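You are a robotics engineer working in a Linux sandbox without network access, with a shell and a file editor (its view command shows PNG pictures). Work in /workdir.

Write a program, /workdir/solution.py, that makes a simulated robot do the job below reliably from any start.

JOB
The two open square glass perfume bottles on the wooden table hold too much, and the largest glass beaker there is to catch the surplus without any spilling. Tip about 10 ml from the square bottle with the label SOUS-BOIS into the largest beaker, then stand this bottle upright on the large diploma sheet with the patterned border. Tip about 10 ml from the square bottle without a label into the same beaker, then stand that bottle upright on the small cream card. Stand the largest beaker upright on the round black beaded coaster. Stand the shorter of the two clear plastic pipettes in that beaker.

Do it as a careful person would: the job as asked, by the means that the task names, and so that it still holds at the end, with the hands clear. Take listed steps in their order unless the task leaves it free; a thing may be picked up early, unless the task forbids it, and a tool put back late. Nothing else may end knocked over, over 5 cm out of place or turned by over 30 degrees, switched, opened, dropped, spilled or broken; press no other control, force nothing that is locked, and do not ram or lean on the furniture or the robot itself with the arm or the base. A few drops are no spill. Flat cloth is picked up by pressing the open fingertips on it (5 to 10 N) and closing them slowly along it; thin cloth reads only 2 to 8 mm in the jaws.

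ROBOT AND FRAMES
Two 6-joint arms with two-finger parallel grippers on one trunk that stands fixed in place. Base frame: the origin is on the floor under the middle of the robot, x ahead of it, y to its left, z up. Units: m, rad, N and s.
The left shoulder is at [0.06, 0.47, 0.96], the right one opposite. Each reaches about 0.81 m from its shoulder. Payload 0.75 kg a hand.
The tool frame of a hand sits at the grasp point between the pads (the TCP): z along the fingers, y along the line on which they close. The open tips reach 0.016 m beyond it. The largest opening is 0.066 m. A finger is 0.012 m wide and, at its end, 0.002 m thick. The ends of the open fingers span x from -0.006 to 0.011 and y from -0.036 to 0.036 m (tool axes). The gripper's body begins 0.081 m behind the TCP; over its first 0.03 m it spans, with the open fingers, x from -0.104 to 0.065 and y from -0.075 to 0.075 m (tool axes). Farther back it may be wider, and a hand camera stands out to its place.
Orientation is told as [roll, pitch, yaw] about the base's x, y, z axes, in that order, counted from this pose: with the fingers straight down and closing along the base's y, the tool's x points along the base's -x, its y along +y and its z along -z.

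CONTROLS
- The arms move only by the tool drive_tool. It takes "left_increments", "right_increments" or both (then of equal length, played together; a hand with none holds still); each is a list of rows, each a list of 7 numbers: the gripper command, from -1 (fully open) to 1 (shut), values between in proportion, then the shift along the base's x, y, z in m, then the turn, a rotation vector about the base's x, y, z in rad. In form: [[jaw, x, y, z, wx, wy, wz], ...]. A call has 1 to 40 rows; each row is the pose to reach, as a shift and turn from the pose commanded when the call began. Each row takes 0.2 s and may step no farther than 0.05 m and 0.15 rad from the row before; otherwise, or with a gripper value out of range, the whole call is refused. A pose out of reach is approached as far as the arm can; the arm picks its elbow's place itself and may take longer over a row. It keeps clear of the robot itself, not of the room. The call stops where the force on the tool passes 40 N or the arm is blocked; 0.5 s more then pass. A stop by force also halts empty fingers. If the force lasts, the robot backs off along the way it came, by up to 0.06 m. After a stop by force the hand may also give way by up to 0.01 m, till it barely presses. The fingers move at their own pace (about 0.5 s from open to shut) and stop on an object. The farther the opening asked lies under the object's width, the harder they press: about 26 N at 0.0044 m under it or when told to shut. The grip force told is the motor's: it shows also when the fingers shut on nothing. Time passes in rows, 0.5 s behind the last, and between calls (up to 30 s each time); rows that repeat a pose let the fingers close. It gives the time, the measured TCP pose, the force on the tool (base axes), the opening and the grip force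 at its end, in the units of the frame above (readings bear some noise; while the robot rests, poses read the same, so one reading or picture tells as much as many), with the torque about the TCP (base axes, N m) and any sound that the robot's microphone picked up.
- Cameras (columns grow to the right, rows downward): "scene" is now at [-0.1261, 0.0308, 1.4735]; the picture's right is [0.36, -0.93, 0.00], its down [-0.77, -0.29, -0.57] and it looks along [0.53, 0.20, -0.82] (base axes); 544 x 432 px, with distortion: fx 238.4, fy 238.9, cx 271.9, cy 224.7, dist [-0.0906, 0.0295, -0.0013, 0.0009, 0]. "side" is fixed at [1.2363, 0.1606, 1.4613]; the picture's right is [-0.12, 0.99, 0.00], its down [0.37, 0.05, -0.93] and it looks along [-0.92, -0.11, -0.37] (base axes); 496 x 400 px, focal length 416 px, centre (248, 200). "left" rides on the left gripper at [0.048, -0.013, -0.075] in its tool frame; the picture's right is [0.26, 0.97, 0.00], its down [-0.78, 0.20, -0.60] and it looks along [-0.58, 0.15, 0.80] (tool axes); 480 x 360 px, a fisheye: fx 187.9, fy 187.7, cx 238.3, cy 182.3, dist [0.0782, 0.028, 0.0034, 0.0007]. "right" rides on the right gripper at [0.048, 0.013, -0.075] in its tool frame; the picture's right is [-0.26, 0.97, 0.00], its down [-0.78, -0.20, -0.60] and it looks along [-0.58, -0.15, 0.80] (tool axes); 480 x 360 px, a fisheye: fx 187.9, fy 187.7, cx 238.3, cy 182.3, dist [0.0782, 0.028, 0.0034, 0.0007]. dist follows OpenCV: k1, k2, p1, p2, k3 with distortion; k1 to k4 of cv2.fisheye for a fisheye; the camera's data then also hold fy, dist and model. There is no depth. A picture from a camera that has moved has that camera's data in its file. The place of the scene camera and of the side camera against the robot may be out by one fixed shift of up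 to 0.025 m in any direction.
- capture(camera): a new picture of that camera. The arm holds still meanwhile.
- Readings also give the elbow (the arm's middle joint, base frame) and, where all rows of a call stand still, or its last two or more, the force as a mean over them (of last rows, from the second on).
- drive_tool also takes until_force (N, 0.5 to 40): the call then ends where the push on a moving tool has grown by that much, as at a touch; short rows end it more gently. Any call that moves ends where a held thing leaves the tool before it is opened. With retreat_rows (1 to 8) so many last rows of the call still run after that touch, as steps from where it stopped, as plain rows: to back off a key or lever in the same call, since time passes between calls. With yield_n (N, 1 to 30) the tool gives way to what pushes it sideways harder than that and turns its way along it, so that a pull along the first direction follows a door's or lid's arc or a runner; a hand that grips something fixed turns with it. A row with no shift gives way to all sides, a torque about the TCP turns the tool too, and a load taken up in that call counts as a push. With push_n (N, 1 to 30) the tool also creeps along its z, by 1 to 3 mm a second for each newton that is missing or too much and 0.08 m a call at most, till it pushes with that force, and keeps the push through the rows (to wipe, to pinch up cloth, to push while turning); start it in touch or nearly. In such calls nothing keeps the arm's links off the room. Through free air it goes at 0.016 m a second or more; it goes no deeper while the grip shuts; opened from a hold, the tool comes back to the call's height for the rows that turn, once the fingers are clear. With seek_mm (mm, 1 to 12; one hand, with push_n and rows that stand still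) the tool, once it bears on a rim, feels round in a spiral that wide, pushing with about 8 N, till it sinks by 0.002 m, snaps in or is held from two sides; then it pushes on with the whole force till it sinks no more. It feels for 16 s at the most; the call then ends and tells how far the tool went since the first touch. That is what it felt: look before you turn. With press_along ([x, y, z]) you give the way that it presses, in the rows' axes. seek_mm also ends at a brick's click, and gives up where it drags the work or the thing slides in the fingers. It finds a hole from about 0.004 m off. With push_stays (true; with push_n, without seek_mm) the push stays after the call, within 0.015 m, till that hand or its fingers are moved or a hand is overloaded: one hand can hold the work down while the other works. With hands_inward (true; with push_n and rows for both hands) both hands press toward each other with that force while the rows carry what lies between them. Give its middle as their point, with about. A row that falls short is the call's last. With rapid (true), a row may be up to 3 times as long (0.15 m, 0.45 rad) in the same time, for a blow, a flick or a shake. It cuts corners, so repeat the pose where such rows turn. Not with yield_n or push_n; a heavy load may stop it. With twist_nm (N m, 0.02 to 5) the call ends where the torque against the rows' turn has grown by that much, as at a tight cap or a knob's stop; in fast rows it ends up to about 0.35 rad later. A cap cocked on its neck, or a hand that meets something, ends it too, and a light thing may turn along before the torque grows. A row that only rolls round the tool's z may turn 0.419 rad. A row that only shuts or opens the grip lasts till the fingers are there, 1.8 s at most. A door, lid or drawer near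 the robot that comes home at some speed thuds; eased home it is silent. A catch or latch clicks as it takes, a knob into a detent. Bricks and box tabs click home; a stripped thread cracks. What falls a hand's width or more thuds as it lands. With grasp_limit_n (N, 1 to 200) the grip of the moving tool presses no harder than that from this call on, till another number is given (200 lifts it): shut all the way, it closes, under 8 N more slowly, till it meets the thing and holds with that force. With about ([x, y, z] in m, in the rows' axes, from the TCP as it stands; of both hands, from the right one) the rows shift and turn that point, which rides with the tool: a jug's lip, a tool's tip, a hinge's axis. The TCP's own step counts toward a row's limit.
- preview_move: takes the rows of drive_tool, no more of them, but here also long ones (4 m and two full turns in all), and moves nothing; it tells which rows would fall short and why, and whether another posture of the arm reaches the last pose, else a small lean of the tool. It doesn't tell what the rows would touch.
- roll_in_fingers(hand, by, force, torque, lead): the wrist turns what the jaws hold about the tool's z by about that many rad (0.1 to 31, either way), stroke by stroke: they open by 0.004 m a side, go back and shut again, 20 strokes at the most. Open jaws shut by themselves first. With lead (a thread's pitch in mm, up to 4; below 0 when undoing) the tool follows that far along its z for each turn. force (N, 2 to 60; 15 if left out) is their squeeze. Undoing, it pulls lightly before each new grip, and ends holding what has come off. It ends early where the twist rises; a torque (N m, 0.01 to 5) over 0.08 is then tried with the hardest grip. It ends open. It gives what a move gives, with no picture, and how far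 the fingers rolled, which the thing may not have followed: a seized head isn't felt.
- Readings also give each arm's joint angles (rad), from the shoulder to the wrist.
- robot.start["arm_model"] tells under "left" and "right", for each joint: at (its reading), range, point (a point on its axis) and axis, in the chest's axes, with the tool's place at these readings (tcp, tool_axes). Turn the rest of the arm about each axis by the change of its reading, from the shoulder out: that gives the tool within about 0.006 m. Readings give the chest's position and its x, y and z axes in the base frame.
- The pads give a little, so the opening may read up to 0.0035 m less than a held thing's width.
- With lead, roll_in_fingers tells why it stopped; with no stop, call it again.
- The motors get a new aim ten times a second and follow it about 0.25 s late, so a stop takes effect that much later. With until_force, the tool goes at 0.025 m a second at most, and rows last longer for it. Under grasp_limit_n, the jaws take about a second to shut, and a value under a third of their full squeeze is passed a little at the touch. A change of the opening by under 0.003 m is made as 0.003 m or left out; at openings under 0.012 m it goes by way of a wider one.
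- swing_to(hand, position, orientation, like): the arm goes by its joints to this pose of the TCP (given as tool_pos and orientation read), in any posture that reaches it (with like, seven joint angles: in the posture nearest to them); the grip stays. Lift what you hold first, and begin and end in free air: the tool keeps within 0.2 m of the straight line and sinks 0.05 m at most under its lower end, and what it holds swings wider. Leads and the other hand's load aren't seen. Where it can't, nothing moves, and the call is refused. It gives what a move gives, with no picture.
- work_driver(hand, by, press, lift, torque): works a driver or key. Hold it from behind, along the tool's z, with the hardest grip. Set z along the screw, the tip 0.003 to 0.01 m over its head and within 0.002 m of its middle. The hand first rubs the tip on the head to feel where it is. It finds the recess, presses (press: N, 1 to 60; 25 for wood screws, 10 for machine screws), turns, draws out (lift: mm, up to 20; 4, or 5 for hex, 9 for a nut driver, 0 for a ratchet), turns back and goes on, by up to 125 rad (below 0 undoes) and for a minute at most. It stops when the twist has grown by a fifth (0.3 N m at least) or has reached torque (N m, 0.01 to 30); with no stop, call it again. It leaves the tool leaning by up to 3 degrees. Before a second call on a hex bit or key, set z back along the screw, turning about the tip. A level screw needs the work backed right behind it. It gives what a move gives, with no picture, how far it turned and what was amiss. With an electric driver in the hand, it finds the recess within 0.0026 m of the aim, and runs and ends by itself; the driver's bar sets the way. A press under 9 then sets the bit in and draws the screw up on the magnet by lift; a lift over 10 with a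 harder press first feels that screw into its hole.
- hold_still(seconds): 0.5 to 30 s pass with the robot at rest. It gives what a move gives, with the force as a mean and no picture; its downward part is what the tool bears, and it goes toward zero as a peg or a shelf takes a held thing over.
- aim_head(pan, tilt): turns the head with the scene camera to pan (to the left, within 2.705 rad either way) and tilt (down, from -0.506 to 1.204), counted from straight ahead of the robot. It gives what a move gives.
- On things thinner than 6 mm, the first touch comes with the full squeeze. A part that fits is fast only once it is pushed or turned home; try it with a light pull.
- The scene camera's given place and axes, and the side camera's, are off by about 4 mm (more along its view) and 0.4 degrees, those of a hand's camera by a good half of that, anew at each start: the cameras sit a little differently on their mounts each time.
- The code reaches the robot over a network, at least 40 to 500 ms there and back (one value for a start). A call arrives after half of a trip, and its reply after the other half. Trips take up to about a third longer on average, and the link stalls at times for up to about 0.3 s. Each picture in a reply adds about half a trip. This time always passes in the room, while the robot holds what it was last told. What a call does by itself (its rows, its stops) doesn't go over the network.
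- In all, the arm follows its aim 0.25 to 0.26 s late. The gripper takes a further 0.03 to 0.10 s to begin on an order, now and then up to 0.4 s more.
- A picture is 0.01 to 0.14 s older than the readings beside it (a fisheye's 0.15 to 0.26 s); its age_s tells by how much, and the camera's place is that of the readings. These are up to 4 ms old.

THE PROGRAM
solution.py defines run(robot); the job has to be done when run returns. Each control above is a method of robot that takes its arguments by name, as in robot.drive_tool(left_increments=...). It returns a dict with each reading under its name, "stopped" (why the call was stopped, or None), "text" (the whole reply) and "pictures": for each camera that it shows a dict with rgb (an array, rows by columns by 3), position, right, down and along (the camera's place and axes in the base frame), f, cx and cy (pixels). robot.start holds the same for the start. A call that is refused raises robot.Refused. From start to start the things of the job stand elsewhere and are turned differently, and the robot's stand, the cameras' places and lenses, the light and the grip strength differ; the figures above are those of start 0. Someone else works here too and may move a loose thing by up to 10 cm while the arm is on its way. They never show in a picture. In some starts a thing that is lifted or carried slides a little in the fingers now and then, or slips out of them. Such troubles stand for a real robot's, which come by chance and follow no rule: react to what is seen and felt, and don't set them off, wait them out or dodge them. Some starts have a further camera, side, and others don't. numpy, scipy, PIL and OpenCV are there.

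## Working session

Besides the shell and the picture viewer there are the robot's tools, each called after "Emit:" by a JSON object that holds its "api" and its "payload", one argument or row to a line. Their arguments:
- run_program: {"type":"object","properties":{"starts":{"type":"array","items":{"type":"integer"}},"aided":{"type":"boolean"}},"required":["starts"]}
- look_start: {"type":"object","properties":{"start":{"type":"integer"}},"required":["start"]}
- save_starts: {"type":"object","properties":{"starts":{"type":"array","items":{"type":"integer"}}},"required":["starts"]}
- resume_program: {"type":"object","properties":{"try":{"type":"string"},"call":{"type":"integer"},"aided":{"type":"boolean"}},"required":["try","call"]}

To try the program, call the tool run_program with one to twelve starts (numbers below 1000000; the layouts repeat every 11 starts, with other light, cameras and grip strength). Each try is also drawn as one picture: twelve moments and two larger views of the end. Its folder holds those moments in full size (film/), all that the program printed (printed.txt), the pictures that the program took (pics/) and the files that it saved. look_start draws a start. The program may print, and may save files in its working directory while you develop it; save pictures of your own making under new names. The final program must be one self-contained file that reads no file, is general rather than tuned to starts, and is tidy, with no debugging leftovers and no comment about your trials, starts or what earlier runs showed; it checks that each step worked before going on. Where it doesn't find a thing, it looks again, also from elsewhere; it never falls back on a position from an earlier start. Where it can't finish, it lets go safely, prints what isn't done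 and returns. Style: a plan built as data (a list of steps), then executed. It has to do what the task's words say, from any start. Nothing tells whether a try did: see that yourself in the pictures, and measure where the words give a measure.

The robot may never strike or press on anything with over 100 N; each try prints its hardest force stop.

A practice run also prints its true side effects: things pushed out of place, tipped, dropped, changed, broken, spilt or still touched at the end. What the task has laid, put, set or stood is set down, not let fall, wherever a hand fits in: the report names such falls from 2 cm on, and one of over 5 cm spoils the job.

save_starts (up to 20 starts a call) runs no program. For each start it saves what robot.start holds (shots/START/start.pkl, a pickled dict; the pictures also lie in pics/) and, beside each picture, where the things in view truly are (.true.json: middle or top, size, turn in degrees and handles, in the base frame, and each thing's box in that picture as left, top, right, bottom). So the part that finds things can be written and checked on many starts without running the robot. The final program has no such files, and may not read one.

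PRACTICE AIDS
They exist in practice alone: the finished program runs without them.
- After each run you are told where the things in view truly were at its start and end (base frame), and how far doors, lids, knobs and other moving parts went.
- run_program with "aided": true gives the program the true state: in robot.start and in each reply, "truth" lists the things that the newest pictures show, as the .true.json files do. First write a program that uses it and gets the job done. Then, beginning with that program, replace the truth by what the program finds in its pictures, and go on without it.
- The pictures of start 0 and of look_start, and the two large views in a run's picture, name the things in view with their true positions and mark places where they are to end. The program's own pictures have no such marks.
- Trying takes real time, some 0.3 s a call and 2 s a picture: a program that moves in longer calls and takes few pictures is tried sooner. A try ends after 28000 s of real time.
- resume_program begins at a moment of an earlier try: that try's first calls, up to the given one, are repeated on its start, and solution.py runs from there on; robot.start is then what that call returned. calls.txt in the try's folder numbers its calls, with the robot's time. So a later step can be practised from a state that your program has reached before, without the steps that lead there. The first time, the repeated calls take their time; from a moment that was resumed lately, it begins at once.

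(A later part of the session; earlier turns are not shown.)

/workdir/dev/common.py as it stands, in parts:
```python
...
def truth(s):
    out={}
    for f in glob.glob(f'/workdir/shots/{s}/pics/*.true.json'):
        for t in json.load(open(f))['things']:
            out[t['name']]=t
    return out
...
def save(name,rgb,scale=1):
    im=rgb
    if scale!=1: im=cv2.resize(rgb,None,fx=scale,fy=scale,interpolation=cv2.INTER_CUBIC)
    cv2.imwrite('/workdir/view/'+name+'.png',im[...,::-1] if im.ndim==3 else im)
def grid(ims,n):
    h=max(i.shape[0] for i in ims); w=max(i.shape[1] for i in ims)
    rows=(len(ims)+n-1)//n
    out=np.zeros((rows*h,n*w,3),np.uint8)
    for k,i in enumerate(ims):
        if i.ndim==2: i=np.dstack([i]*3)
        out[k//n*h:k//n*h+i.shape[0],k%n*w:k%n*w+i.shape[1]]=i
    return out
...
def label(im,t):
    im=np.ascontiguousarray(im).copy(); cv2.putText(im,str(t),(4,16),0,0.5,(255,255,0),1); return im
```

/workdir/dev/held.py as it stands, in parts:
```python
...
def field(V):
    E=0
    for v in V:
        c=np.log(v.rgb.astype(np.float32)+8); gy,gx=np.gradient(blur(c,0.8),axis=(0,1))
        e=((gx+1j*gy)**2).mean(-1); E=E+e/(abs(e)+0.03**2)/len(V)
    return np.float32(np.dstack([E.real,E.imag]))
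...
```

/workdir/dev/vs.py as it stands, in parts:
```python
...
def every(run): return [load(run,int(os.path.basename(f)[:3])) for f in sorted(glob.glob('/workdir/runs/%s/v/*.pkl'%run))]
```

```bash
cd /workdir/dev; for f in build.py edit.py wrap.py exp3.py vs.py held.py t_face2.py common.py fake.py; do echo "=== $f"; cat $f; done
```

```text
=== build.py
import glob,sys
src=''.join(open(f).read() for f in sorted(glob.glob('/workdir/src/p*.py')))
open('/workdir/dev/sol.py','w').write(src)
=== edit.py
def sub(path, old, new, count=1):
    path='/workdir/src/'+path if not path.startswith('/') else path
    s=open(path).read()
    assert s.count(old)>=1, (path, old)
    open(path,'w').write(s.replace(old,new,count))
def cut(path, a, b, new):
    path='/workdir/src/'+path
    s=open(path).read(); i=s.index(a); j=s.index(b,i) if b else len(s)
    open(path,'w').write(s[:i]+new+s[j:])
=== wrap.py
"""Development wrapper: logs calls, pictures, truth and checkpoints."""
import sol, pickle, os, sys, time, traceback, copy, numpy as np
from sol import *
np.set_printoptions(precision=3,suppress=True,linewidth=200)
NAMES={'diploma':'diploma card','card':'scent test card','coaster':'beaded black coaster','long pipette':'long plastic pipette','short pipette':'short plastic pipette','beaker':'large glass beaker','labelled bottle':'Sous-Bois perfume bottle','plain bottle':'unlabelled perfume bottle'}
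class Rec:
    def __init__(s,robot,n=0): s.r=robot; s.start=robot.start; s.Refused=robot.Refused; s.n=n; s.truth={}; s.clock=0; s.last=None
    def __getattr__(s,name):
        if name.startswith('__'): raise AttributeError(name)
        f=getattr(s.r,name)
        def g(**k):
            rep=f(**k); s.n+=1; s.clock=rep.get('clock',s.clock); s.last=rep
            if name=='capture': s.truth={t['name']:t for t in rep.get('truth') or []}
            if rep.get('stopped'): log('STOPPED',rep['stopped'],rep['text'][:400])
            return rep
        return g
S=dict(t0=time.time(),pic=0,depth=0)
def log(*a):
    r=S.get('rec'); print('[%4d %5.0f %4.0f]'%(r.n,r.clock,time.time()-S['t0']),'  '*S['depth'],*a)
def deg(p): return round(float(np.degrees(bearing(p.R[:,0]))))
def short(a):
    if isinstance(a,Thing): return a.name
    if isinstance(a,Hand): return a.side
    if isinstance(a,(float,np.floating)): return '%.3f'%a
    if isinstance(a,(int,str)): return str(a)
    if isinstance(a,list) and a and isinstance(a[0],Thing): return str([t.name for t in a])
    return ''
def traced(owner,name,after=None):
    f=getattr(owner,name)
    def g(*a,**k):
        log(name,*filter(None,map(short,a))); S['depth']+=1
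        try:
            r=f(*a,**k)
            if after: after(r,*a)
            return r
        except Trouble as e: log('Trouble',e); raise
        finally: S['depth']-=1
    setattr(owner,name,g)
    if owner is sol and name in sol.ACTIONS: sol.ACTIONS[name]=g
def keep(view,tag,hand=None,**more):
    T=S['table']; n=S['pic']; S['pic']+=1
    d=dict(rgb=view.rgb,free=np.packbits(view.free),told=view.told,pose=view.pose,focal=view.focal,centre=view.centre,dist=view.dist,fisheye=view.fisheye,tag=tag,call=S['rec'].n,truth=S['rec'].truth,z=T.z,
           things={k:t.pose for k,t in T.things.items()},**more)
    if hand: d.update(side=hand.side,tool=hand.pose,lens=hand.arm.lens(),hold=hand.hold,load=hand.load and hand.load.name,gap=hand.gap)
    pickle.dump(d,open('v/%03d.pkl'%n,'wb')); return n
def held_error(hand):
    t=S['rec'].truth.get(NAMES[hand.load.name])
    if not t: return ''
    P=hand.pose@hand.hold.inverse(); pip=hand.load.shape is SHORT_PIPETTE
    c=P.apply([0,0,0.006 if pip else hand.load.shape.height/2])
    return 'held err %s tilt %.1f true %s yaw %d true %s gap %.4f'%(np.round((np.array(t['centre'])-c)*1000,0),np.degrees(np.arccos(np.clip(-P.R[2,0] if pip else P.R[2,2],-1,1))),t['tilt'],deg(P),t['yaw'],hand.gap)
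def install():
    os.makedirs('v',exist_ok=True); os.makedirs('ck',exist_ok=True)
    look,down,pres=Table.look,Table.look_down,sol.presence
    def look2(T,hand):
        v=look(T,hand)
        if T.grain:
            n=keep(v,S.get('tag','')or sys._getframe(1).f_code.co_name,hand); log('look',n,hand.side,hand.pose.p,held_error(hand) if hand.load else '')
        return v
    def down2(T):
        v=down(T); keep(v,'head'); return v
    def pres2(shape,views,pose):
        r=pres(shape,views,pose); name=[t.name for t in S['table'].things.values() if t.pose is pose]
        t=S['rec'].truth.get(NAMES[name[0]]) if name else None
        log('presence',name,'fit %.2f share %.2f'%r,'off',t and np.round((np.array(t['centre'])-pose.p)[:2]*1000)); return r
    Table.look,Table.look_down,sol.presence=look2,down2,pres2
    def things(r,T,*a):
        log('z %.4f fence %.3f'%(T.z,T.fence),[(t.name,t.pose.p[:2],deg(t.pose)) for t in T.things.values()])
    traced(Table,'survey',things); traced(sol,'read_labels',things); traced(Table,'find',things)
    traced(sol,'take',lambda h,*a:log('took with',h.side,'pitch %.0f'%np.degrees(np.arctan2(-h.hold.R[2,2],-h.hold.R[2,0])),'gap',h.gap,h.hold.p))
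    traced(sol,'set_down',lambda r,T,h,u:log('set',[(t.name,t.pose.p,deg(t.pose)) for t in T.things.values() if t.shape in GRIPS]))
    traced(sol,'tip',lambda r,*a:log('reached',r))
    for n in ('pour','stand','insert','recover','relaying','within_reach'): traced(sol,n)
    slide=Hand.slide
    def slide2(h,pose,*a,**k):
        slide(h,pose,*a,**k); e=h.pose.offset_from(pose); log('slide',h.side,k.get('touching',''),np.round(e[:3]*1000,1),np.round(np.degrees(e[3:]),1),'F',np.round(S['rec'].last[h.side+'_ft_force']))
    Hand.slide=slide2
    co=sol.carry_out
    def co2(T,steps):
        checkpoint('step%d'%(len(PLAN)-len(steps))); return co(T,steps)
    sol.carry_out=co2
    init=Table.__init__
    def init2(T,*a): init(T,*a); S['table']=T
    Table.__init__=init2
def checkpoint(name):
    T=S['table']
    d=dict(call=S['rec'].n,attrs={k:v for k,v in vars(T).items() if k not in('robot','things','hands')},
        things={n:{k:v for k,v in vars(t).items() if k!='shape'} for n,t in T.things.items()},
        hands=[{k:(v.name if k=='load' and v else v) for k,v in vars(h).items() if k!='robot'} for h in T.hands])
    pickle.dump(d,open('ck/%s.pkl'%name,'wb')); log('checkpoint',name,'call',d['call'])
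def restore(path,rec):
    d=pickle.load(open(path,'rb')); T=Table.__new__(Table); vars(T).update(d['attrs']); T.robot=rec; rec.n=d['call']
    T.things={n:Thing(n,THINGS[n]) for n in THINGS}
    for n,t in T.things.items(): vars(t).update(d['things'][n])
    T.hands=[]
    for a in d['hands']:
        h=Hand.__new__(Hand); vars(h).update(a); h.robot=rec; h.load=a['load'] and T.things[a['load']]; T.hands.append(h)
    S['table']=T; return T
def begin(robot):
    sys.stdout=open('log.txt','w',buffering=1); S['rec']=Rec(robot); S['t0']=time.time(); install(); return S['rec']
def run(robot):
    try: sol.run(begin(robot))
    except Exception: traceback.print_exc(file=sys.stdout)
    log('end')
def resume(robot,run,step,last=6):
    try:
        T=restore('/workdir/runs/%s/ck/step%d.pkl'%(run,step),begin(robot))
        for k in range(step,last): sol.carry_out(T,PLAN[k:])
        for h in T.hands: T.park(h)
    except Exception: traceback.print_exc(file=sys.stdout)
    log('end')
=== exp3.py
from wrap import *
import wrap
def gauge_pose(T,hand):
    best=None; sp=T.space(hand)
    for az,b,r in itertools.product(AZIMUTHS,np.radians(np.arange(-60,61,10)),(0.3,0.36,0.42,0.48)):
        P=Pose(np.r_[(hand.arm.shoulder+r*heading(b))[:2],T.z+0.15],about_z(az))
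        if not (T.window[0][0]+0.06<P.p[0] and T.window[0][1]<P.p[1]<T.window[1][1]): continue
        L=[Pose(P.p+0.038*UP,P.R@rot(w))@Pose(-0.038*UP,np.eye(3))@hand.hold for w in ([0,0,0],[0.38,0,0],[-0.38,0,0],[0,-0.35,0],[0,0.35,0])]
        e=sp.ease(L)
        if e>0:
            sc=e-0.2*np.linalg.norm(hand.posture(L[0])-hand.joints)
            if not best or sc>best[0]: best=sc,L
    return best[1]
def dose(T,hand,beaker,ml):
    L=gauge_pose(T,hand)
    def series(tag,idx):
        for k in idx:
            T.go(hand,L[k]); hand.wait(1); S['tag']='gauge %s %d'%(tag,k); T.look(hand); S['tag']=''
    series('0',range(5))
    for deg in (80,88,96):
        r=sol.tip(T,hand,beaker,np.radians(deg)); series('%.1f'%np.degrees(r),range(5) if deg==96 else (0,1,2))
sol.dose=dose
=== vs.py
from sol import *
from common import *
np.set_printoptions(precision=3,suppress=True,linewidth=200)
NAMES={'diploma':'diploma card','card':'scent test card','coaster':'beaded black coaster','long pipette':'long plastic pipette','short pipette':'short plastic pipette','beaker':'large glass beaker','labelled bottle':'Sous-Bois perfume bottle','plain bottle':'unlabelled perfume bottle'}
def load(run,n):
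    d=pickle.load(open('/workdir/runs/%s/v/%03d.pkl'%(run,n),'rb'))
    v=View(dict(rgb=d['rgb'],position=d['told'].p,right=d['told'].R[:,0],down=d['told'].R[:,1],along=d['told'].R[:,2],f=d['focal'][0],fy=d['focal'][1],cx=d['centre'][0],cy=d['centre'][1],dist=d['dist'],model='fisheye' if d['fisheye'] else None))
    v.open=v.free.copy()
    v.pose=d['pose']; v.free=np.unpackbits(d['free'])[:v.free.size].reshape(v.free.shape); v.d=d; v.n=n; v.run=run; v.tag=d['tag']
    return v
def every(run): return [load(run,int(os.path.basename(f)[:3])) for f in sorted(glob.glob('/workdir/runs/%s/v/*.pkl'%run))]
=== held.py
from vs import *
import copy
def rounded_solid(half,low,high,r,corner=None):
    ring=lambda inset,z: (lambda o:np.c_[o.real,o.imag,np.full(len(o),z)])(rounded_box(2*(half[0]-inset),2*(half[1]-inset),(corner or min(half))-inset))
    T=np.linspace(0,np.pi/2,5)
    return np.concatenate([ring(r*(1-np.cos(t)),z) for t in T for z in (low+r*(1-np.sin(t)),high-r*(1-np.sin(t)))])
P0=dict(a=0.029,b=0.017,H=0.057,r=0.003,c=0.005,cr=0.0097,c0=0.0665,c1=0.071)
def solids(P): return [rounded_solid((P['a'],P['b']),0,P['H'],P['r'],P['c']), rounded_solid((P['cr'],)*2,P['c0'],P['c1'],0.001)]
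def contour(cloud,eye,count):
    local=eye.inverse().apply(cloud)
    loop=cloud[cv2.convexHull(np.float32(local[:,:2]/local[:,2:]),returnPoints=False).ravel()]
    loop=np.r_[loop,loop[:1]]; rays=unit(loop-eye.p)
    length=np.r_[0,np.cumsum(np.linalg.norm(np.diff(rays,axis=0),axis=1))]
    return np.transpose([np.interp(np.linspace(0,length[-1],count,endpoint=False),length,c) for c in loop.T])
def field(V):
    E=0
    for v in V:
        c=np.log(v.rgb.astype(np.float32)+8); gy,gx=np.gradient(blur(c,0.8),axis=(0,1))
        e=((gx+1j*gy)**2).mean(-1); E=E+e/(abs(e)+0.03**2)/len(V)
    return np.float32(np.dstack([E.real,E.imag]))
def scorer(v,E,eye,S,out=0.5):
    loops=[contour(c,eye,n) for c,n in zip(S,(110,30))]
    pts=np.concatenate(loops); N=[]
    for l in loops:
        px=v.pixels(eye.inverse().apply(l)); t=(np.roll(px,-1,0)-np.roll(px,1,0))@[1,1j]; N.append(-1j*t/abs(t))
    n=np.concatenate(N); n2=np.c_[(n*n).real,(n*n).imag]; nn=np.c_[n.real,n.imag]
    inv=eye.inverse()
    def score(X,E):
        X=np.atleast_2d(X); R=Rotation.from_rotvec(X[:,3:]).as_matrix(); c=np.array([0,0,0.035])
        p=np.einsum('kij,nj->kni',R,pts-c)+c+X[:,None,:3]
        px=v.pixels(np.float32(inv.apply(p)))
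        return (np.sum(sample(E,px)*n2,-1)-out*np.maximum(np.sum(sample(E,px+3.5*nn)*n2,-1),0)).mean(1)
    return score
def move(x): c=np.array([0,0,0.035]); R=rot(x[3:]); return Pose(x[:3]+c-R@c,R)
def fit(V,hold,lens,S,out=0.5,E=None):
    E=field(V) if E is None else E; v=V[0]
    sc=scorer(v,E,hold@lens,S,out)
    G=np.array([[x,0,z,0,t,0] for x in np.arange(-12,12.1,1.5)*1e-3 for z in np.arange(-15,6.1,1)*1e-3 for t in np.radians(np.arange(-12,12.1,2))])
    s=sc(G,blur(E,1.3)); best=None
    for k in np.argsort(-s)[:60:6]:
        h=move(G[k]).inverse()@hold; sc=scorer(v,E,h@lens,S,out); x=np.zeros(6)
        spread=np.array([0.0015,0.0007,0.0015,0.008,0.03,0.015])
        rng=np.random.default_rng(0)
        for sh in (0.7,0.5,0.35,0.2,0.1):
            X=x+rng.normal(size=(200,6))*spread*sh; f=sc(X,E)-0.004*np.sum((X/spread)[:,[1,3,5]]**2,1); o=np.argsort(-f)[:10]; x=X[o].mean(0)
        if not best or f.max()>best[0]: best=f.max(),move(x).inverse()@h
    return best
def true_hold(v,off):
    t=v.d['truth'][NAMES[v.d['load']]]; B=v.d['tool']@v.d['hold'].inverse()
    return B.R.T@(np.array(t['centre'])-off-B.apply([0,0,0.0355])),t['tilt']
def groups(run):
    G={}
    for v in every(run):
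        if v.d.get('load') and 'bottle' in v.d['load']: G.setdefault((v.d['load'],v.tag[:-2] if v.tag.startswith('gauge') else v.tag+str(v.n)),[]).append(v)
    return G
def delta(h,h0):
    m=h0@h.inverse(); c=np.array([0,0,0.0355]); return np.r_[(m.apply(c)-c)*1000,np.degrees(rotvec(m.R))]
if __name__=='__main__':
  import time
  S=solids(P0)
  for run in ('008_start0','008_start2','008_start3'):
    last={}; off={}
    for (b,tag),V in groups(run).items():
        v=V[0]; V=V[:3]; t0=time.time()
        if b not in off: B=v.d['tool']@v.d['hold'].inverse(); off[b]=np.array(v.d['truth'][NAMES[b]]['centre'])-B.apply([0,0,0.0355])
        f,h=fit(V,last.get(b,v.d['hold']),v.d['lens'],S)
        if len(V)>1: last[b]=h
        d,tilt=true_hold(v,off[b]); B=v.d['tool']@h.inverse()
        if v.n<50: print(run[-1],b[:5],tag.ljust(11),'%.2f'%f,np.round(delta(h,v.d['hold']),1),'true',np.round(d*1000),'tilt %.1f true %d'%(np.degrees(np.arccos(B.R[2,2])),tilt))
  print(time.time()-t0)
=== t_face2.py
from t_face import *
rows=[]
for run,b in (('008_start0','labelled bottle'),('008_start2','plain bottle'),('008_start3','labelled bottle'),('008_start3','plain bottle')):
    V=[v for v in every(run) if v.d.get('load')==b and v.tag.startswith('gauge 0')]
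    F=[face(v) for v in V]
    rows+=[label(np.uint8(np.clip((im-im.mean())*1.8+128,0,255)),v.tag[6:]) for im,v in zip(F,V)]
    for im in F:
        c=np.log(np.float32(im)+8); g=blur(c[...,1]-0.6*c[...,0]-0.4*c[...,2],1.5)
        rows.append(np.uint8(np.clip((g-np.median(g))*2500+128,0,255)))
save('a',grid(rows,10),1.2)
=== common.py
import pickle, json, glob, os, numpy as np, cv2
def truth(s):
    out={}
    for f in glob.glob(f'/workdir/shots/{s}/pics/*.true.json'):
        for t in json.load(open(f))['things']:
            out[t['name']]=t
    return out
def start(s): return pickle.load(open(f'/workdir/shots/{s}/start.pkl','rb'))
def save(name,rgb,scale=1):
    im=rgb
    if scale!=1: im=cv2.resize(rgb,None,fx=scale,fy=scale,interpolation=cv2.INTER_CUBIC)
    cv2.imwrite('/workdir/view/'+name+'.png',im[...,::-1] if im.ndim==3 else im)
def grid(ims,n):
    h=max(i.shape[0] for i in ims); w=max(i.shape[1] for i in ims)
    rows=(len(ims)+n-1)//n
    out=np.zeros((rows*h,n*w,3),np.uint8)
    for k,i in enumerate(ims):
        if i.ndim==2: i=np.dstack([i]*3)
        out[k//n*h:k//n*h+i.shape[0],k%n*w:k%n*w+i.shape[1]]=i
    return out
def shots(run,st='*'):
    return [pickle.load(open(f,'rb')) for f in sorted(glob.glob(glob.glob('/workdir/runs/%03d_start%s'%(run,st))[0]+'/d/*.pkl'))]
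def label(im,t):
    im=np.ascontiguousarray(im).copy(); cv2.putText(im,str(t),(4,16),0,0.5,(255,255,0),1); return im
=== fake.py
from sol import *
import sol
from common import *
np.set_printoptions(precision=3,suppress=True,linewidth=200)
NAMES={'diploma':'diploma card','card':'scent test card','coaster':'beaded black coaster','long':'long plastic pipette','pipette':'short plastic pipette','beaker':'large glass beaker','A':'Sous-Bois perfume bottle','B':'unlabelled perfume bottle'}
SH={'diploma':DIPLOMA,'card':CARD,'coaster':COASTER,'long':LONG_PIPETTE,'pipette':SHORT_PIPETTE,'beaker':BEAKER,'A':BOTTLE,'B':BOTTLE}
class R0: pass
def fake(s):
    r=R0(); r.start=start(s); tr=truth(s)
    T=Table(r,[Thing(n,SH[n]) for n in SH]); T.z=0.94
    for n,t in T.things.items():
        k=tr.get(NAMES[n])
        if k is None: t.pose=standing([2,2],0.94,0); continue
        yaw=np.radians(k['yaw'])
        if n=='pipette': yaw=0
        if n=='long': yaw=np.pi/2
        t.pose=standing(k['centre'],0.94,yaw)
    T.fence=T.things['card'].pose.p[0]+0.09
    return T
```

```bash
cd /workdir; cat runs/008_start0/log.txt | head -150; ls runs/008_start0 runs/008_start0/ck; ls view | tail -30
```

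```text
[   0     0    0]  survey
[  39   116  339]    z 0.9397 fence 0.590 [('diploma', array([0.407, 0.466]), 2), ('card', array([0.521, 0.165]), 90), ('coaster', array([0.395, 0.174]), 4), ('long pipette', array([0.523, 0.545]), -88), ('short pipette', array([0.443, 0.005]), 0), ('beaker', array([0.43 , 0.054]), -89), ('labelled bottle', array([0.414, 0.342]), 0), ('plain bottle', array([0.329, 0.287]), 134)]
[  39   116  339]  read_labels labelled bottle plain bottle
[  39   116  340]    z 0.9397 fence 0.590 [('diploma', array([0.407, 0.466]), 2), ('card', array([0.521, 0.165]), 90), ('coaster', array([0.395, 0.174]), 4), ('long pipette', array([0.523, 0.545]), -88), ('short pipette', array([0.443, 0.005]), 0), ('beaker', array([0.43 , 0.054]), -89), ('labelled bottle', array([0.329, 0.287]), 134), ('plain bottle', array([0.414, 0.342]), 0)]
[  39   116  340]  checkpoint step0 call 39
[  39   116  340]  pour labelled bottle beaker
[  39   116  340]    take labelled bottle
[  42   157  408]      look 0 left [0.312 0.321 1.104] 
[  43   157  411]      presence ['diploma'] fit 0.85 share 0.97 off [ 0. -4.]
[  43   157  411]      presence ['card'] fit 0.89 share 1.00 off [-1. -5.]
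[  43   157  411]      presence ['coaster'] fit 0.76 share 1.00 off [-1. -4.]
[  43   157  411]      presence ['labelled bottle'] fit 0.56 share 1.00 off [-1. -3.]
[  43   157  411]      presence ['plain bottle'] fit 0.57 share 1.00 off [ 2. -4.]
[  46   165  426]      slide left  [-0.1  2.  -1.6] [ 0.2  0.2 -0.4] F [1. 1. 6.]
[  47   166  429]      slide left  [-0.9 -0.3 -1.5] [-0.   0.3  0.1] F [ 0. -0. -3.]
[  49   171  444]      slide left  [ 0.6 -0.8 -0.7] [-0.1 -0.1  0.1] F [  2.  -2. -10.]
[  49   171  444]      took with left pitch 60 gap 0.0338 [-0.     0.     0.037]
[  52   177  467]    look 2 left [0.32  0.321 1.128] held err [-0. -4. -0.] tilt 0.1 true 0 yaw -44 true -47.0 gap 0.0338
[  55   182  485]    look 3 left [0.318 0.321 1.128] held err [ 0. -4. -1.] tilt 21.7 true 22 yaw -45 true -48.0 gap 0.0338
[  58   189  507]    look 4 left [0.32  0.322 1.124] held err [-0. -4. -0.] tilt 21.7 true 21 yaw -45 true -47.0 gap 0.0338
[  61   195  527]    look 5 left [0.318 0.319 1.127] held err [-1. -4. -1.] tilt 20.3 true 20 yaw -46 true -48.0 gap 0.0338
[  64   202  553]    look 6 left [0.321 0.319 1.125] held err [-0. -4.  0.] tilt 20.1 true 20 yaw -45 true -47.0 gap 0.0338
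[  64   202  553]    tip left beaker 1.396
[  67   220  613]      slide left  [-0.3  0.4 -0.3] [0.6 0.3 0.5] F [-18.  16. -11.]
[  68   220  616]      look 7 left [0.438 0.023 1.093] held err [-1. -5.  1.] tilt 59.6 true 60 yaw 106 true 102.0 gap 0.0338
[  68   220  616]      presence ['beaker'] fit 0.47 share 0.25 off [-3. -4.]
[  73   245  729]      slide left  [-0.3 -2.7 -7.8] [ 0.5  0.7 -0.3] F [ 9. -8. -1.]
[  73   245  729]      reached 1.3960843264167213
[  77   261  780]    look 8 left [0.313 0.323 1.131] held err [-1. -4. -0.] tilt 2.6 true 3 yaw -45 true -47.0 gap 0.0338
[  80   266  797]    look 9 left [0.32  0.32  1.126] held err [-0. -3. -1.] tilt 21.6 true 22 yaw -45 true -47.0 gap 0.0338
[  83   273  821]    look 10 left [0.32  0.321 1.124] held err [-1. -5. -0.] tilt 21.5 true 21 yaw -45 true -47.0 gap 0.0338
[  83   273  821]    tip left beaker 1.536
[  86   291  877]      slide left  [ 0.4 -0.1 -0.7] [0.5 0.3 0.5] F [-17.  16. -11.]
[  87   291  879]      look 11 left [0.438 0.022 1.093] held err [-1. -5.  1.] tilt 59.6 true 59 yaw 106 true 103.0 gap 0.0338
[  87   291  879]      presence ['beaker'] fit 0.50 share 0.24 off [-3. -4.]
[  92   319  994]      slide left  [-0.1 -1.4 -7.3] [ 0.6  0.8 -0.4] F [ 12. -12.   2.]
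[  92   319  994]      reached 1.5360659885853467
[  96   334 1036]    look 12 left [0.314 0.323 1.13 ] held err [-1. -4. -0.] tilt 2.4 true 2 yaw -45 true -47.0 gap 0.0335
[  99   339 1053]    look 13 left [0.319 0.32  1.127] held err [-0. -4. -1.] tilt 21.7 true 22 yaw -45 true -47.0 gap 0.0335
[ 102   346 1071]    look 14 left [0.321 0.322 1.124] held err [-1. -4. -0.] tilt 21.7 true 21 yaw -44 true -46.0 gap 0.0335
[ 102   346 1071]    tip left beaker 1.676
[ 105   364 1117]      slide left  [ 1.1  0.1 -0.1] [ 0.2 -0.   0.4] F [ 1. -2.  2.]
[ 106   364 1120]      look 15 left [0.439 0.023 1.093] held err [-0. -5.  1.] tilt 59.9 true 60 yaw 105 true 102.0 gap 0.0335
[ 106   364 1120]      presence ['beaker'] fit 0.48 share 0.25 off [-3. -4.]
[ 112   395 1242]      slide left  [ 0.5 -2.2 -8.4] [ 0.4  0.7 -0.6] F [ 13. -12.   3.]
[ 112   395 1242]      reached 1.6700153162362055
[ 116   411 1290]    look 16 left [0.313 0.323 1.13 ] held err [-1. -4. -0.] tilt 2.4 true 3 yaw -45 true -47.0 gap 0.0335
[ 119   416 1308]    look 17 left [0.319 0.32  1.127] held err [-0. -4.  0.] tilt 21.8 true 22 yaw -46 true -47.0 gap 0.0335
[ 122   423 1332]    look 18 left [0.32  0.321 1.124] held err [-0. -5. -1.] tilt 21.6 true 21 yaw -44 true -46.0 gap 0.0335
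[ 125   429 1350]    look 19 left [0.318 0.32  1.127] held err [-1. -4. -0.] tilt 20.2 true 20 yaw -46 true -47.0 gap 0.0335
[ 128   436 1372]    look 20 left [0.321 0.319 1.125] held err [-0. -3.  1.] tilt 20.0 true 20 yaw -45 true -47.0 gap 0.0335
[ 128   436 1372]  checkpoint step1 call 128
[ 128   436 1372]  stand labelled bottle diploma
[ 128   436 1372]    set_down left
[ 130   445 1400]      look 21 left [0.292 0.53  1.113] held err [ 1. -6.  0.] tilt 2.3 true 2 yaw 45 true 44.0 gap 0.0335
[ 131   445 1403]      presence ['diploma'] fit 0.87 share 1.00 off [ 0. -4.]
[ 131   445 1403]      presence ['long pipette'] fit 0.59 share 1.00 off [2. 1.]
[ 131   445 1403]      presence ['plain bottle'] fit 0.23 share 1.00 off [ 2. -4.]
[ 131   445 1403]      find plain bottle
[ 133   450 1418]        look 23 left [0.224 0.338 1.147] held err [ 1. -4. -0.] tilt 3.2 true 3 yaw 60 true 58.0 gap 0.0335
[ 135   454 1431]        look 24 left [0.333 0.457 1.119] held err [ 1. -6.  0.] tilt 25.1 true 25 yaw 46 true 44.0 gap 0.0335
[ 138   465 1465]        look 25 left [0.509 0.513 1.148] held err [ 1. -6.  1.] tilt 3.9 true 4 yaw -60 true -62.0 gap 0.0335
[ 141   480 1506]        look 26 left [0.317 0.206 1.173] held err [ 1. -4.  0.] tilt 25.1 true 25 yaw 150 true 148.0 gap 0.0335
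[ 142   480 1509]        z 0.9397 fence 0.590 [('diploma', array([0.407, 0.466]), 2), ('card', array([0.521, 0.165]), 90), ('coaster', array([0.395, 0.174]), 4), ('long pipette', array([0.523, 0.545]), -88), ('short pipette', array([0.443, 0.005]), 0), ('beaker', array([0.43 , 0.054]), -89), ('labelled bottle', array([0.329, 0.287]), 134), ('plain bottle', array([0.416, 0.343]), 2)]
[ 146   505 1577]      slide left  [ 0.4 -0.1 -0.3] [-0.1 -0.3  0.1] F [-9.  1. -8.]
[ 147   507 1582]      slide left  [-0.4 -0.3  0.7] [-0.1 -0.3  0.2] F [ 1. -1.  6.]
[ 148   510 1591]      slide left True [1.7 0.5 3.9] [ 0.3  0.  -0.3] F [ 2. -3. 13.]
[ 150   515 1602]      slide left  [0.8 0.1 1. ] [0.3 0.2 0. ] F [ 2.  2. -8.]
[ 150   515 1602]      set [('short pipette', array([0.443, 0.005, 0.94 ]), 0), ('beaker', array([0.43 , 0.054, 0.94 ]), -89), ('labelled bottle', array([0.408, 0.467, 0.941]), 32), ('plain bottle', array([0.416, 0.343, 0.94 ]), 2)]
[ 152   517 1608]    look 28 left [0.373 0.461 1.106] 
[ 153   517 1611]    presence ['diploma'] fit 0.87 share 1.00 off [ 0. -5.]
[ 153   517 1611]    presence ['long pipette'] fit 0.68 share 0.88 off [2. 1.]
[ 153   517 1611]    presence ['labelled bottle'] fit 0.60 share 1.00 off [-0. -5.]
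[ 153   517 1611]    presence ['plain bottle'] fit 0.33 share 1.00 off [ 0. -5.]
[ 153   517 1611]  checkpoint step2 call 153
[ 153   517 1611]  pour plain bottle beaker
[ 153   517 1611]    take plain bottle
[ 155   522 1621]      look 30 left [0.382 0.357 1.103] 
[ 156   522 1623]      presence ['diploma'] fit 0.87 share 1.00 off [ 0. -5.]
[ 156   522 1623]      presence ['card'] fit 0.92 share 1.00 off [-1. -5.]
[ 156   522 1623]      presence ['coaster'] fit 0.75 share 1.00 off [-1. -4.]
[ 156   522 1624]      presence ['long pipette'] fit 0.64 share 1.00 off [2. 1.]
[ 156   522 1624]      presence ['labelled bottle'] fit 0.55 share 1.00 off [-0. -5.]
[ 156   522 1624]      presence ['plain bottle'] fit 0.59 share 1.00 off [ 0. -5.]
[ 159   530 1638]      slide left  [ 0.1 -0.3 -0.5] [ 0.  -0.1 -0.1] F [ 1. -2.  7.]
[ 161   534 1650]      slide left  [ 0.7  0.7 -3.1] [0.1 0.3 0.6] F [  2.   1. -10.]
[ 161   534 1650]      took with left pitch 60 gap 0.0335 [0.    0.    0.038]
[ 164   540 1670]    look 32 left [0.399 0.345 1.129] held err [ 0. -5. -0.] tilt 0.4 true 1 yaw -1 true -2.0 gap 0.0335
[ 167   545 1687]    look 33 left [0.397 0.347 1.127] held err [ 1. -5. -1.] tilt 21.6 true 21 yaw -1 true -2.0 gap 0.0335
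[ 170   552 1709]    look 34 left [0.398 0.348 1.127] held err [ 0. -5. -0.] tilt 21.3 true 21 yaw 1 true -1.0 gap 0.0335
[ 173   558 1728]    look 35 left [0.397 0.347 1.126] held err [ 0. -5. -1.] tilt 19.5 true 19 yaw 0 true -2.0 gap 0.0335
[ 176   564 1747]    look 36 left [0.4   0.346 1.128] held err [ 0. -5.  0.] tilt 19.3 true 19 yaw 0 true -2.0 gap 0.0335
[ 176   564 1747]    tip left beaker 1.396
[ 179   579 1785]      slide left  [ 1.7 -1.2  0.6] [-0.  -0.1  0.5] F [ 6. -6.  7.]
[ 180   581 1790]      slide left  [ -0.4   0.3 -11.6] [ 1.1  0.9 -0.2] F [ 14. -14.   2.]
[ 181   582 1794]      slide left  [ 0.6 -0.4  1.8] [-0.3 -0.   0.2] F [  0.  -1. -10.]
[ 182   584 1797]      slide left  [-0.3  0.7 -2.2] [ 0.2  0.2 -0.3] F [ 16. -17.   5.]
[ 183   585 1800]      slide left  [1.  0.3 4.9] [-0.3 -0.4  0.2] F [ -6.   5. -11.]
[ 184   585 1802]      look 37 left [0.439 0.024 1.098] held err [-1. -4.  1.] tilt 60.6 true 61 yaw 105 true 102.0 gap 0.0335
[ 184   585 1802]      presence ['beaker'] fit 0.50 share 0.25 off [-3. -4.]
[ 189   610 1880]      slide left  [-1.1 -1.3 -7.8] [ 0.6  1.1 -0.1] F [ 7. -6. -2.]
[ 189   610 1880]      reached 1.400178614634742
[ 193   622 1910]    look 38 left [0.393 0.347 1.131] held err [-0. -5. -0.] tilt 2.6 true 3 yaw -1 true -2.0 gap 0.0335
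[ 196   627 1925]    look 39 left [0.398 0.347 1.127] held err [ 1. -5.  0.] tilt 21.6 true 21 yaw 0 true -2.0 gap 0.0335
[ 199   634 1944]    look 40 left [0.399 0.349 1.126] held err [ 1. -5. -1.] tilt 21.2 true 21 yaw 0 true -1.0 gap 0.0335
[ 199   634 1944]    tip left beaker 1.536
[ 202   649 1975]      slide left  [-0.2  0.3  0. ] [ 0.4 -0.2  0.3] F [-16.  14. -11.]
[ 203   649 1976]      look 41 left [0.438 0.024 1.093] held err [-1. -5. -1.] tilt 59.8 true 60 yaw 105 true 102.0 gap 0.0335
[ 203   649 1976]      presence ['beaker'] fit 0.51 share 0.24 off [-2. -4.]
[ 208   677 2074]      slide left  [ 0.2 -2.6 -8. ] [ 0.2  0.8 -1.1] F [ 17. -18.   6.]
[ 208   677 2074]      reached 1.5296393578393976
[ 212   689 2103]    look 42 left [0.391 0.348 1.13 ] held err [ 1. -5.  0.] tilt 2.1 true 2 yaw 0 true -2.0 gap 0.0335
[ 215   694 2115]    look 43 left [0.398 0.348 1.127] held err [ 1. -4. -1.] tilt 21.8 true 22 yaw 0 true -2.0 gap 0.0335
[ 218   701 2129]    look 44 left [0.398 0.348 1.127] held err [ 0. -5. -1.] tilt 21.6 true 22 yaw 0 true -1.0 gap 0.0335
[ 218   701 2129]    tip left beaker 1.676
[ 221   716 2158]      slide left  [-1.1 -0.  -1.6] [0.6 0.2 0.3] F [-18.  16. -11.]
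[ 222   717 2161]      slide left  [ 0.7  0.  -0.8] [0.  0.3 0.2] F [ 2. -3. -0.]
[ 223   717 2163]      look 45 left [0.438 0.024 1.093] held err [-1. -5.  0.] tilt 60.1 true 60 yaw 106 true 103.0 gap 0.0335
[ 223   717 2163]      presence ['beaker'] fit 0.43 share 0.25 off [-2. -4.]
[ 229   749 2265]      slide left  [-0.1 -1.6 -7.1] [ 0.7  0.9 -0.5] F [ 12. -13.   3.]
[ 229   749 2265]      reached 1.6773813766561623
[ 233   762 2294]    look 46 left [0.392 0.349 1.131] held err [ 1. -5. -1.] tilt 2.2 true 2 yaw -1 true -2.0 gap 0.0335
[ 236   767 2306]    look 47 left [0.398 0.346 1.127] held err [ 1. -5. -0.] tilt 21.5 true 21 yaw 0 true -2.0 gap 0.0335
[ 239   774 2323]    look 48 left [0.399 0.348 1.127] held err [ 0. -5.  0.] tilt 21.1 true 21 yaw 0 true -1.0 gap 0.0335
[ 242   780 2335]    look 49 left [0.397 0.347 1.126] held err [ 1. -4. -0.] tilt 19.6 true 19 yaw 0 true -2.0 gap 0.0335
[ 245   786 2349]    look 50 left [0.4   0.347 1.127] held err [ 1. -5. -0.] tilt 19.7 true 20 yaw 0 true -1.0 gap 0.0335
[ 245   786 2349]  checkpoint step3 call 245
[ 245   786 2349]  stand plain bottle card
[ 245   786 2349]    set_down left
[ 247   790 2357]      look 51 left [0.486 0.291 1.106] held err [ 0. -5.  0.] tilt 3.7 true 4 yaw 0 true -1.0 gap 0.0335
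[ 248   790 2359]      presence ['card'] fit 0.93 share 1.00 off [-1. -5.]
[ 248   790 2359]      presence ['coaster'] fit 0.81 share 1.00 off [-1. -4.]
[ 248   790 2359]      presence ['short pipette'] fit 0.83 share 1.00 off [-1. -4.]
[ 248   790 2359]      presence ['beaker'] fit 0.38 share 1.00 off [-2. -4.]
[ 250   799 2376]      slide left  [0.4 0.1 0.7] [-0.1 -0.1 -0.1] F [ 2. -0.  4.]
[ 251   801 2382]      slide left True [ 2.1 -1.1  3.8] [-0.4 -0.5 -0.2] F [10. -4. 13.]
[ 253   807 2391]      slide left  [ 2.1 -1.9 -4.2] [ 0.2 -0.  -0. ] F [ 2. -1. -7.]
[ 253   807 2391]      set [('short pipette', array([0.443, 0.005, 0.94 ]), 0), ('beaker', array([0.43 , 0.054, 0.94 ]), -89), ('labelled bottle', array([0.408, 0.467, 0.941]), 32), ('plain bottle', array([0.524, 0.164, 0.941]), -60)]
[ 255   809 2396]    look 53 left [0.495 0.212 1.131] 
[ 256   809 2398]    presence ['card'] fit 0.75 share 1.00 off [-1. -5.]
[ 256   809 2398]    presence ['coaster'] fit 0.80 share 1.00 off [-1. -4.]
[ 256   809 2398]    presence ['short pipette'] fit 0.67 share 1.00 off [-1. -4.]
[ 256   809 2398]    presence ['beaker'] fit 0.56 share 1.00 off [-2. -4.]
[ 256   809 2398]    presence ['plain bottle'] fit 0.51 share 1.00 off [-1. -6.]
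[ 256   809 2398]  checkpoint step4 call 256
[ 256   809 2398]  stand beaker coaster
[ 256   809 2398]    take beaker
[ 258   812 2406]      look 55 left [0.423 0.09  1.15 ] 
[ 259   812 2409]      presence ['card'] fit 0.73 share 1.00 off [-1. -5.]
[ 259   812 2409]      presence ['coaster'] fit 0.80 share 1.00 off [-1. -4.]
runs/008_start0:
calls.txt
ck
film
film.png
log.txt
pics
printed.txt
solution.py
v

runs/008_start0/ck:
step0.pkl
step1.pkl
step2.pkl
step3.pkl
step4.pkl
step5.pkl
a.png
b.png
c.png
g.png
```

```bash
cd /workdir/dev; cat t_face.py; cat > t_raw.py <<'E'
from vs import *
ims=[]
for run,ns in (('008_start0',(2,3,7)),('008_start2',None),('008_start3',None)):
    V=[v for v in every(run) if v.d.get('load') and 'bottle' in v.d['load']]
    for v in (V[0],V[1],V[5]):
        ims.append(label(v.rgb[60:360,90:390],'%s %d %s p%.0f'%(run[-1],v.n,v.tag,np.degrees(np.arctan2(-v.d['hold'].R[2,2],-v.d['hold'].R[2,0])))))
save('a',grid(ims,3),1.4)
E
OMP_NUM_THREADS=1 python t_raw.py; cat ../runs/008_start0/printed.txt | tail -20; cat ../runs/008_start0/calls.txt | head -5
```

```text
from t_held import *
def face(v,hold=None,step=0.00025):
    w=cam_in_bottle(v,hold); z,y=np.mgrid[0.058:-0.002:-step,0.018:-0.018:-step]
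    return sample(v.rgb,w.project(np.stack([np.full_like(y,-0.0267),y,z],-1)),cv2.INTER_CUBIC)
if __name__=='__main__':
  rows=[]
  for run,b in (('008_start0','labelled bottle'),('008_start0','plain bottle'),('008_start2','plain bottle'),('008_start3','labelled bottle'),('008_start3','plain bottle')):
    V=[v for v in every(run) if v.d.get('load')==b and v.tag.startswith('gauge') and v.tag[-1] in '012']
    for v in V:
        im=face(v); im=np.uint8(np.clip((im-im.mean())*1.8+128,0,255))
        for z in range(0,58,10): im[int((58-z)*4),:8]=(255,0,0)
        rows.append(label(im,v.tag[6:]))
  save('a',grid(rows,12))
1 17.1 s drive_tool
2 17.3 s capture
3 21.0 s drive_tool
4 21.3 s capture
5 28.4 s drive_tool
```

View /workdir/view/a.png

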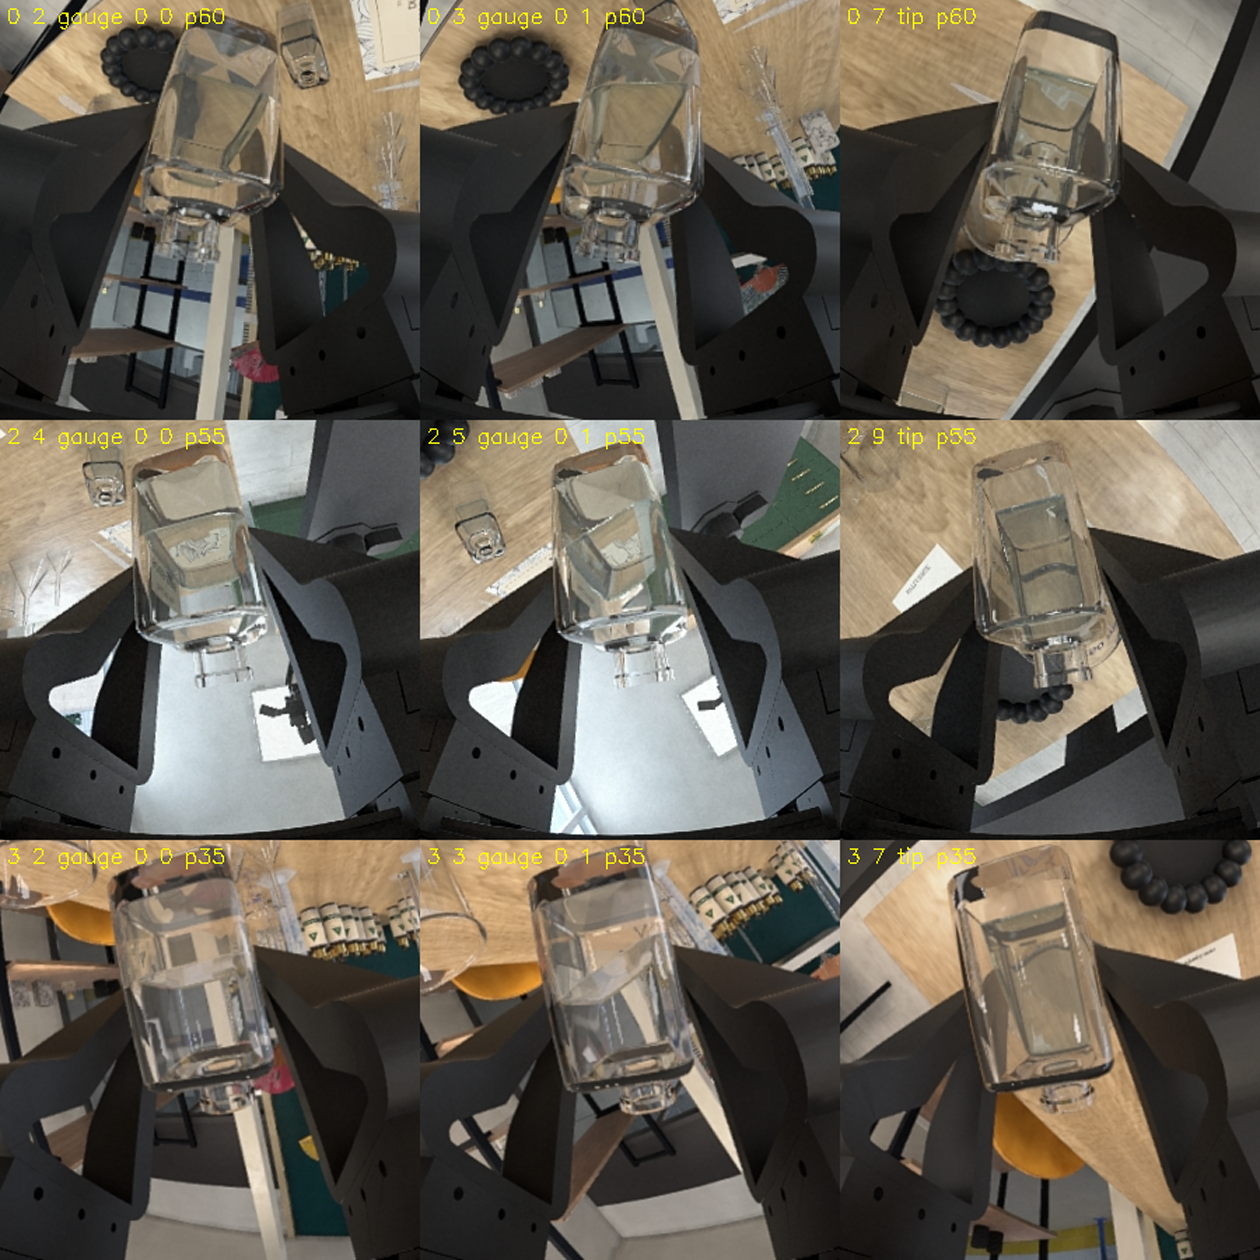

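```bash
cd /workdir/dev; cat t_held.py | head -40; cat > t_avg.py <<'E'
from held import *
ims=[]
for run,b in (('008_start0','labelled bottle'),('008_start3','plain bottle'),('008_start3','labelled bottle')):
    V=[v for v in every(run) if v.d.get('load')==b]
    print(run,b,len(V),np.degrees(np.arctan2(-V[0].d['hold'].R[2,2],-V[0].d['hold'].R[2,0])),V[0].d['side'],(V[0].d['hold']@V[0].d['lens']).p)
    m=np.mean([np.float32(v.rgb) for v in V],0); E=field(V)
    a=np.hypot(E[...,0],E[...,1])
    ims+=[np.uint8(np.clip((m[45:275,150:320]-30)*1.6,0,255)),np.uint8(np.clip(a[45:275,150:320]*280,0,255))]
save('a',grid(ims[::2]+ims[1::2],3),3)
E
OMP_NUM_THREADS=1 python t_avg.py; python -c "
from common import *
t=truth(0)
for k in t:
    if 'bottle' in k and 'perfume' in k or 'beaker' in k: print(t[k])"
```

```text
from vs import *
def cam_in_bottle(v,hold=None):
    import copy; w=copy.copy(v); w.pose=(hold or v.d['hold'])@v.d['lens']; return w
def ring(o,z): return np.c_[o.real,o.imag,np.full(len(o),z)]
def circ(r): return r*np.exp(1j*np.linspace(0,2*np.pi,40))
def draw(im,w,pts,c,k):
    for p in w.project(pts): cv2.circle(im,(int(p[0]*k+k/2),int(p[1]*k+k/2)),1,c,-1)
if __name__=='__main__':
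  ims=[]
  for run,b in (('008_start0','labelled bottle'),('008_start2','labelled bottle'),('008_start2','plain bottle'),('008_start3','labelled bottle'),('008_start3','plain bottle')):
    V=[v for v in every(run) if v.d.get('load')==b and v.tag.startswith('gauge 0')]
    E=0
    for v in V:
        g=np.gradient(blur(v.light,0.7)); e=g[1]+1j*g[0]; e=e/np.hypot(abs(e),0.035); E=E+e*e/len(V)
    k=4; im=cv2.resize(np.uint8(np.clip(abs(E)*300,0,255)),None,fx=k,fy=k,interpolation=cv2.INTER_CUBIC); im=np.dstack([im]*3)
    w=cam_in_bottle(V[0]); o=Shape(rounded_box(0.058,0.034,0.005),0,0,'',0,0).edge(90)[0]
    for z in (0,0.054): draw(im,w,ring(o,z),(255,0,0),k)
    draw(im,w,ring(circ(0.008),0.071),(0,255,0),k); draw(im,w,ring(circ(0.0065),0.059),(0,255,0),k)
    c=w.project(np.array([-0.02,0,0.036]))*k
    ims.append(im[int(c[1])-400:int(c[1])+400,int(c[0])-270:int(c[0])+270][::-1,::-1])
  save('a',grid(ims,3))
008_start0 labelled bottle 24 60.1832018226511 left [-0.078 -0.01   0.078]
008_start3 plain bottle 20 39.81002597341663 right [-0.084  0.011  0.046]
008_start3 labelled bottle 20 34.72385126763939 right [-0.085  0.011  0.038]
{'name': 'Sous-Bois perfume bottle', 'centre': [0.328, 0.284, 0.975], 'size': [0.058, 0.034, 0.071], 'yaw': -48.0, 'tilt': 0, 'foot_top_z': [0.94, 1.011], 'box': [57, 59, 121, 112]}
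{'name': 'large glass beaker', 'centre': [0.427, 0.05, 0.988], 'size': [0.072, 0.072, 0.095], 'yaw': -90.0, 'tilt': 0, 'foot_top_z': [0.94, 1.035], 'box': [-6, 99, 18, 136]}
{'name': 'unlabelled perfume bottle', 'centre': [0.416, 0.338, 0.975], 'size': [0.058, 0.034, 0.071], 'yaw': 0.0, 'tilt': 0, 'foot_top_z': [0.94, 1.011], 'box': [109, 121, 140, 134]}
{'name': 'perfume bottle cap', 'centre': [0.35, 0.6, 0.952], 'size': [0.028, 0.028, 0.024], 'yaw': -90.0, 'tilt': 0, 'foot_top_z': [0.94, 0.964], 'box': [278, 131, 297, 152]}
```

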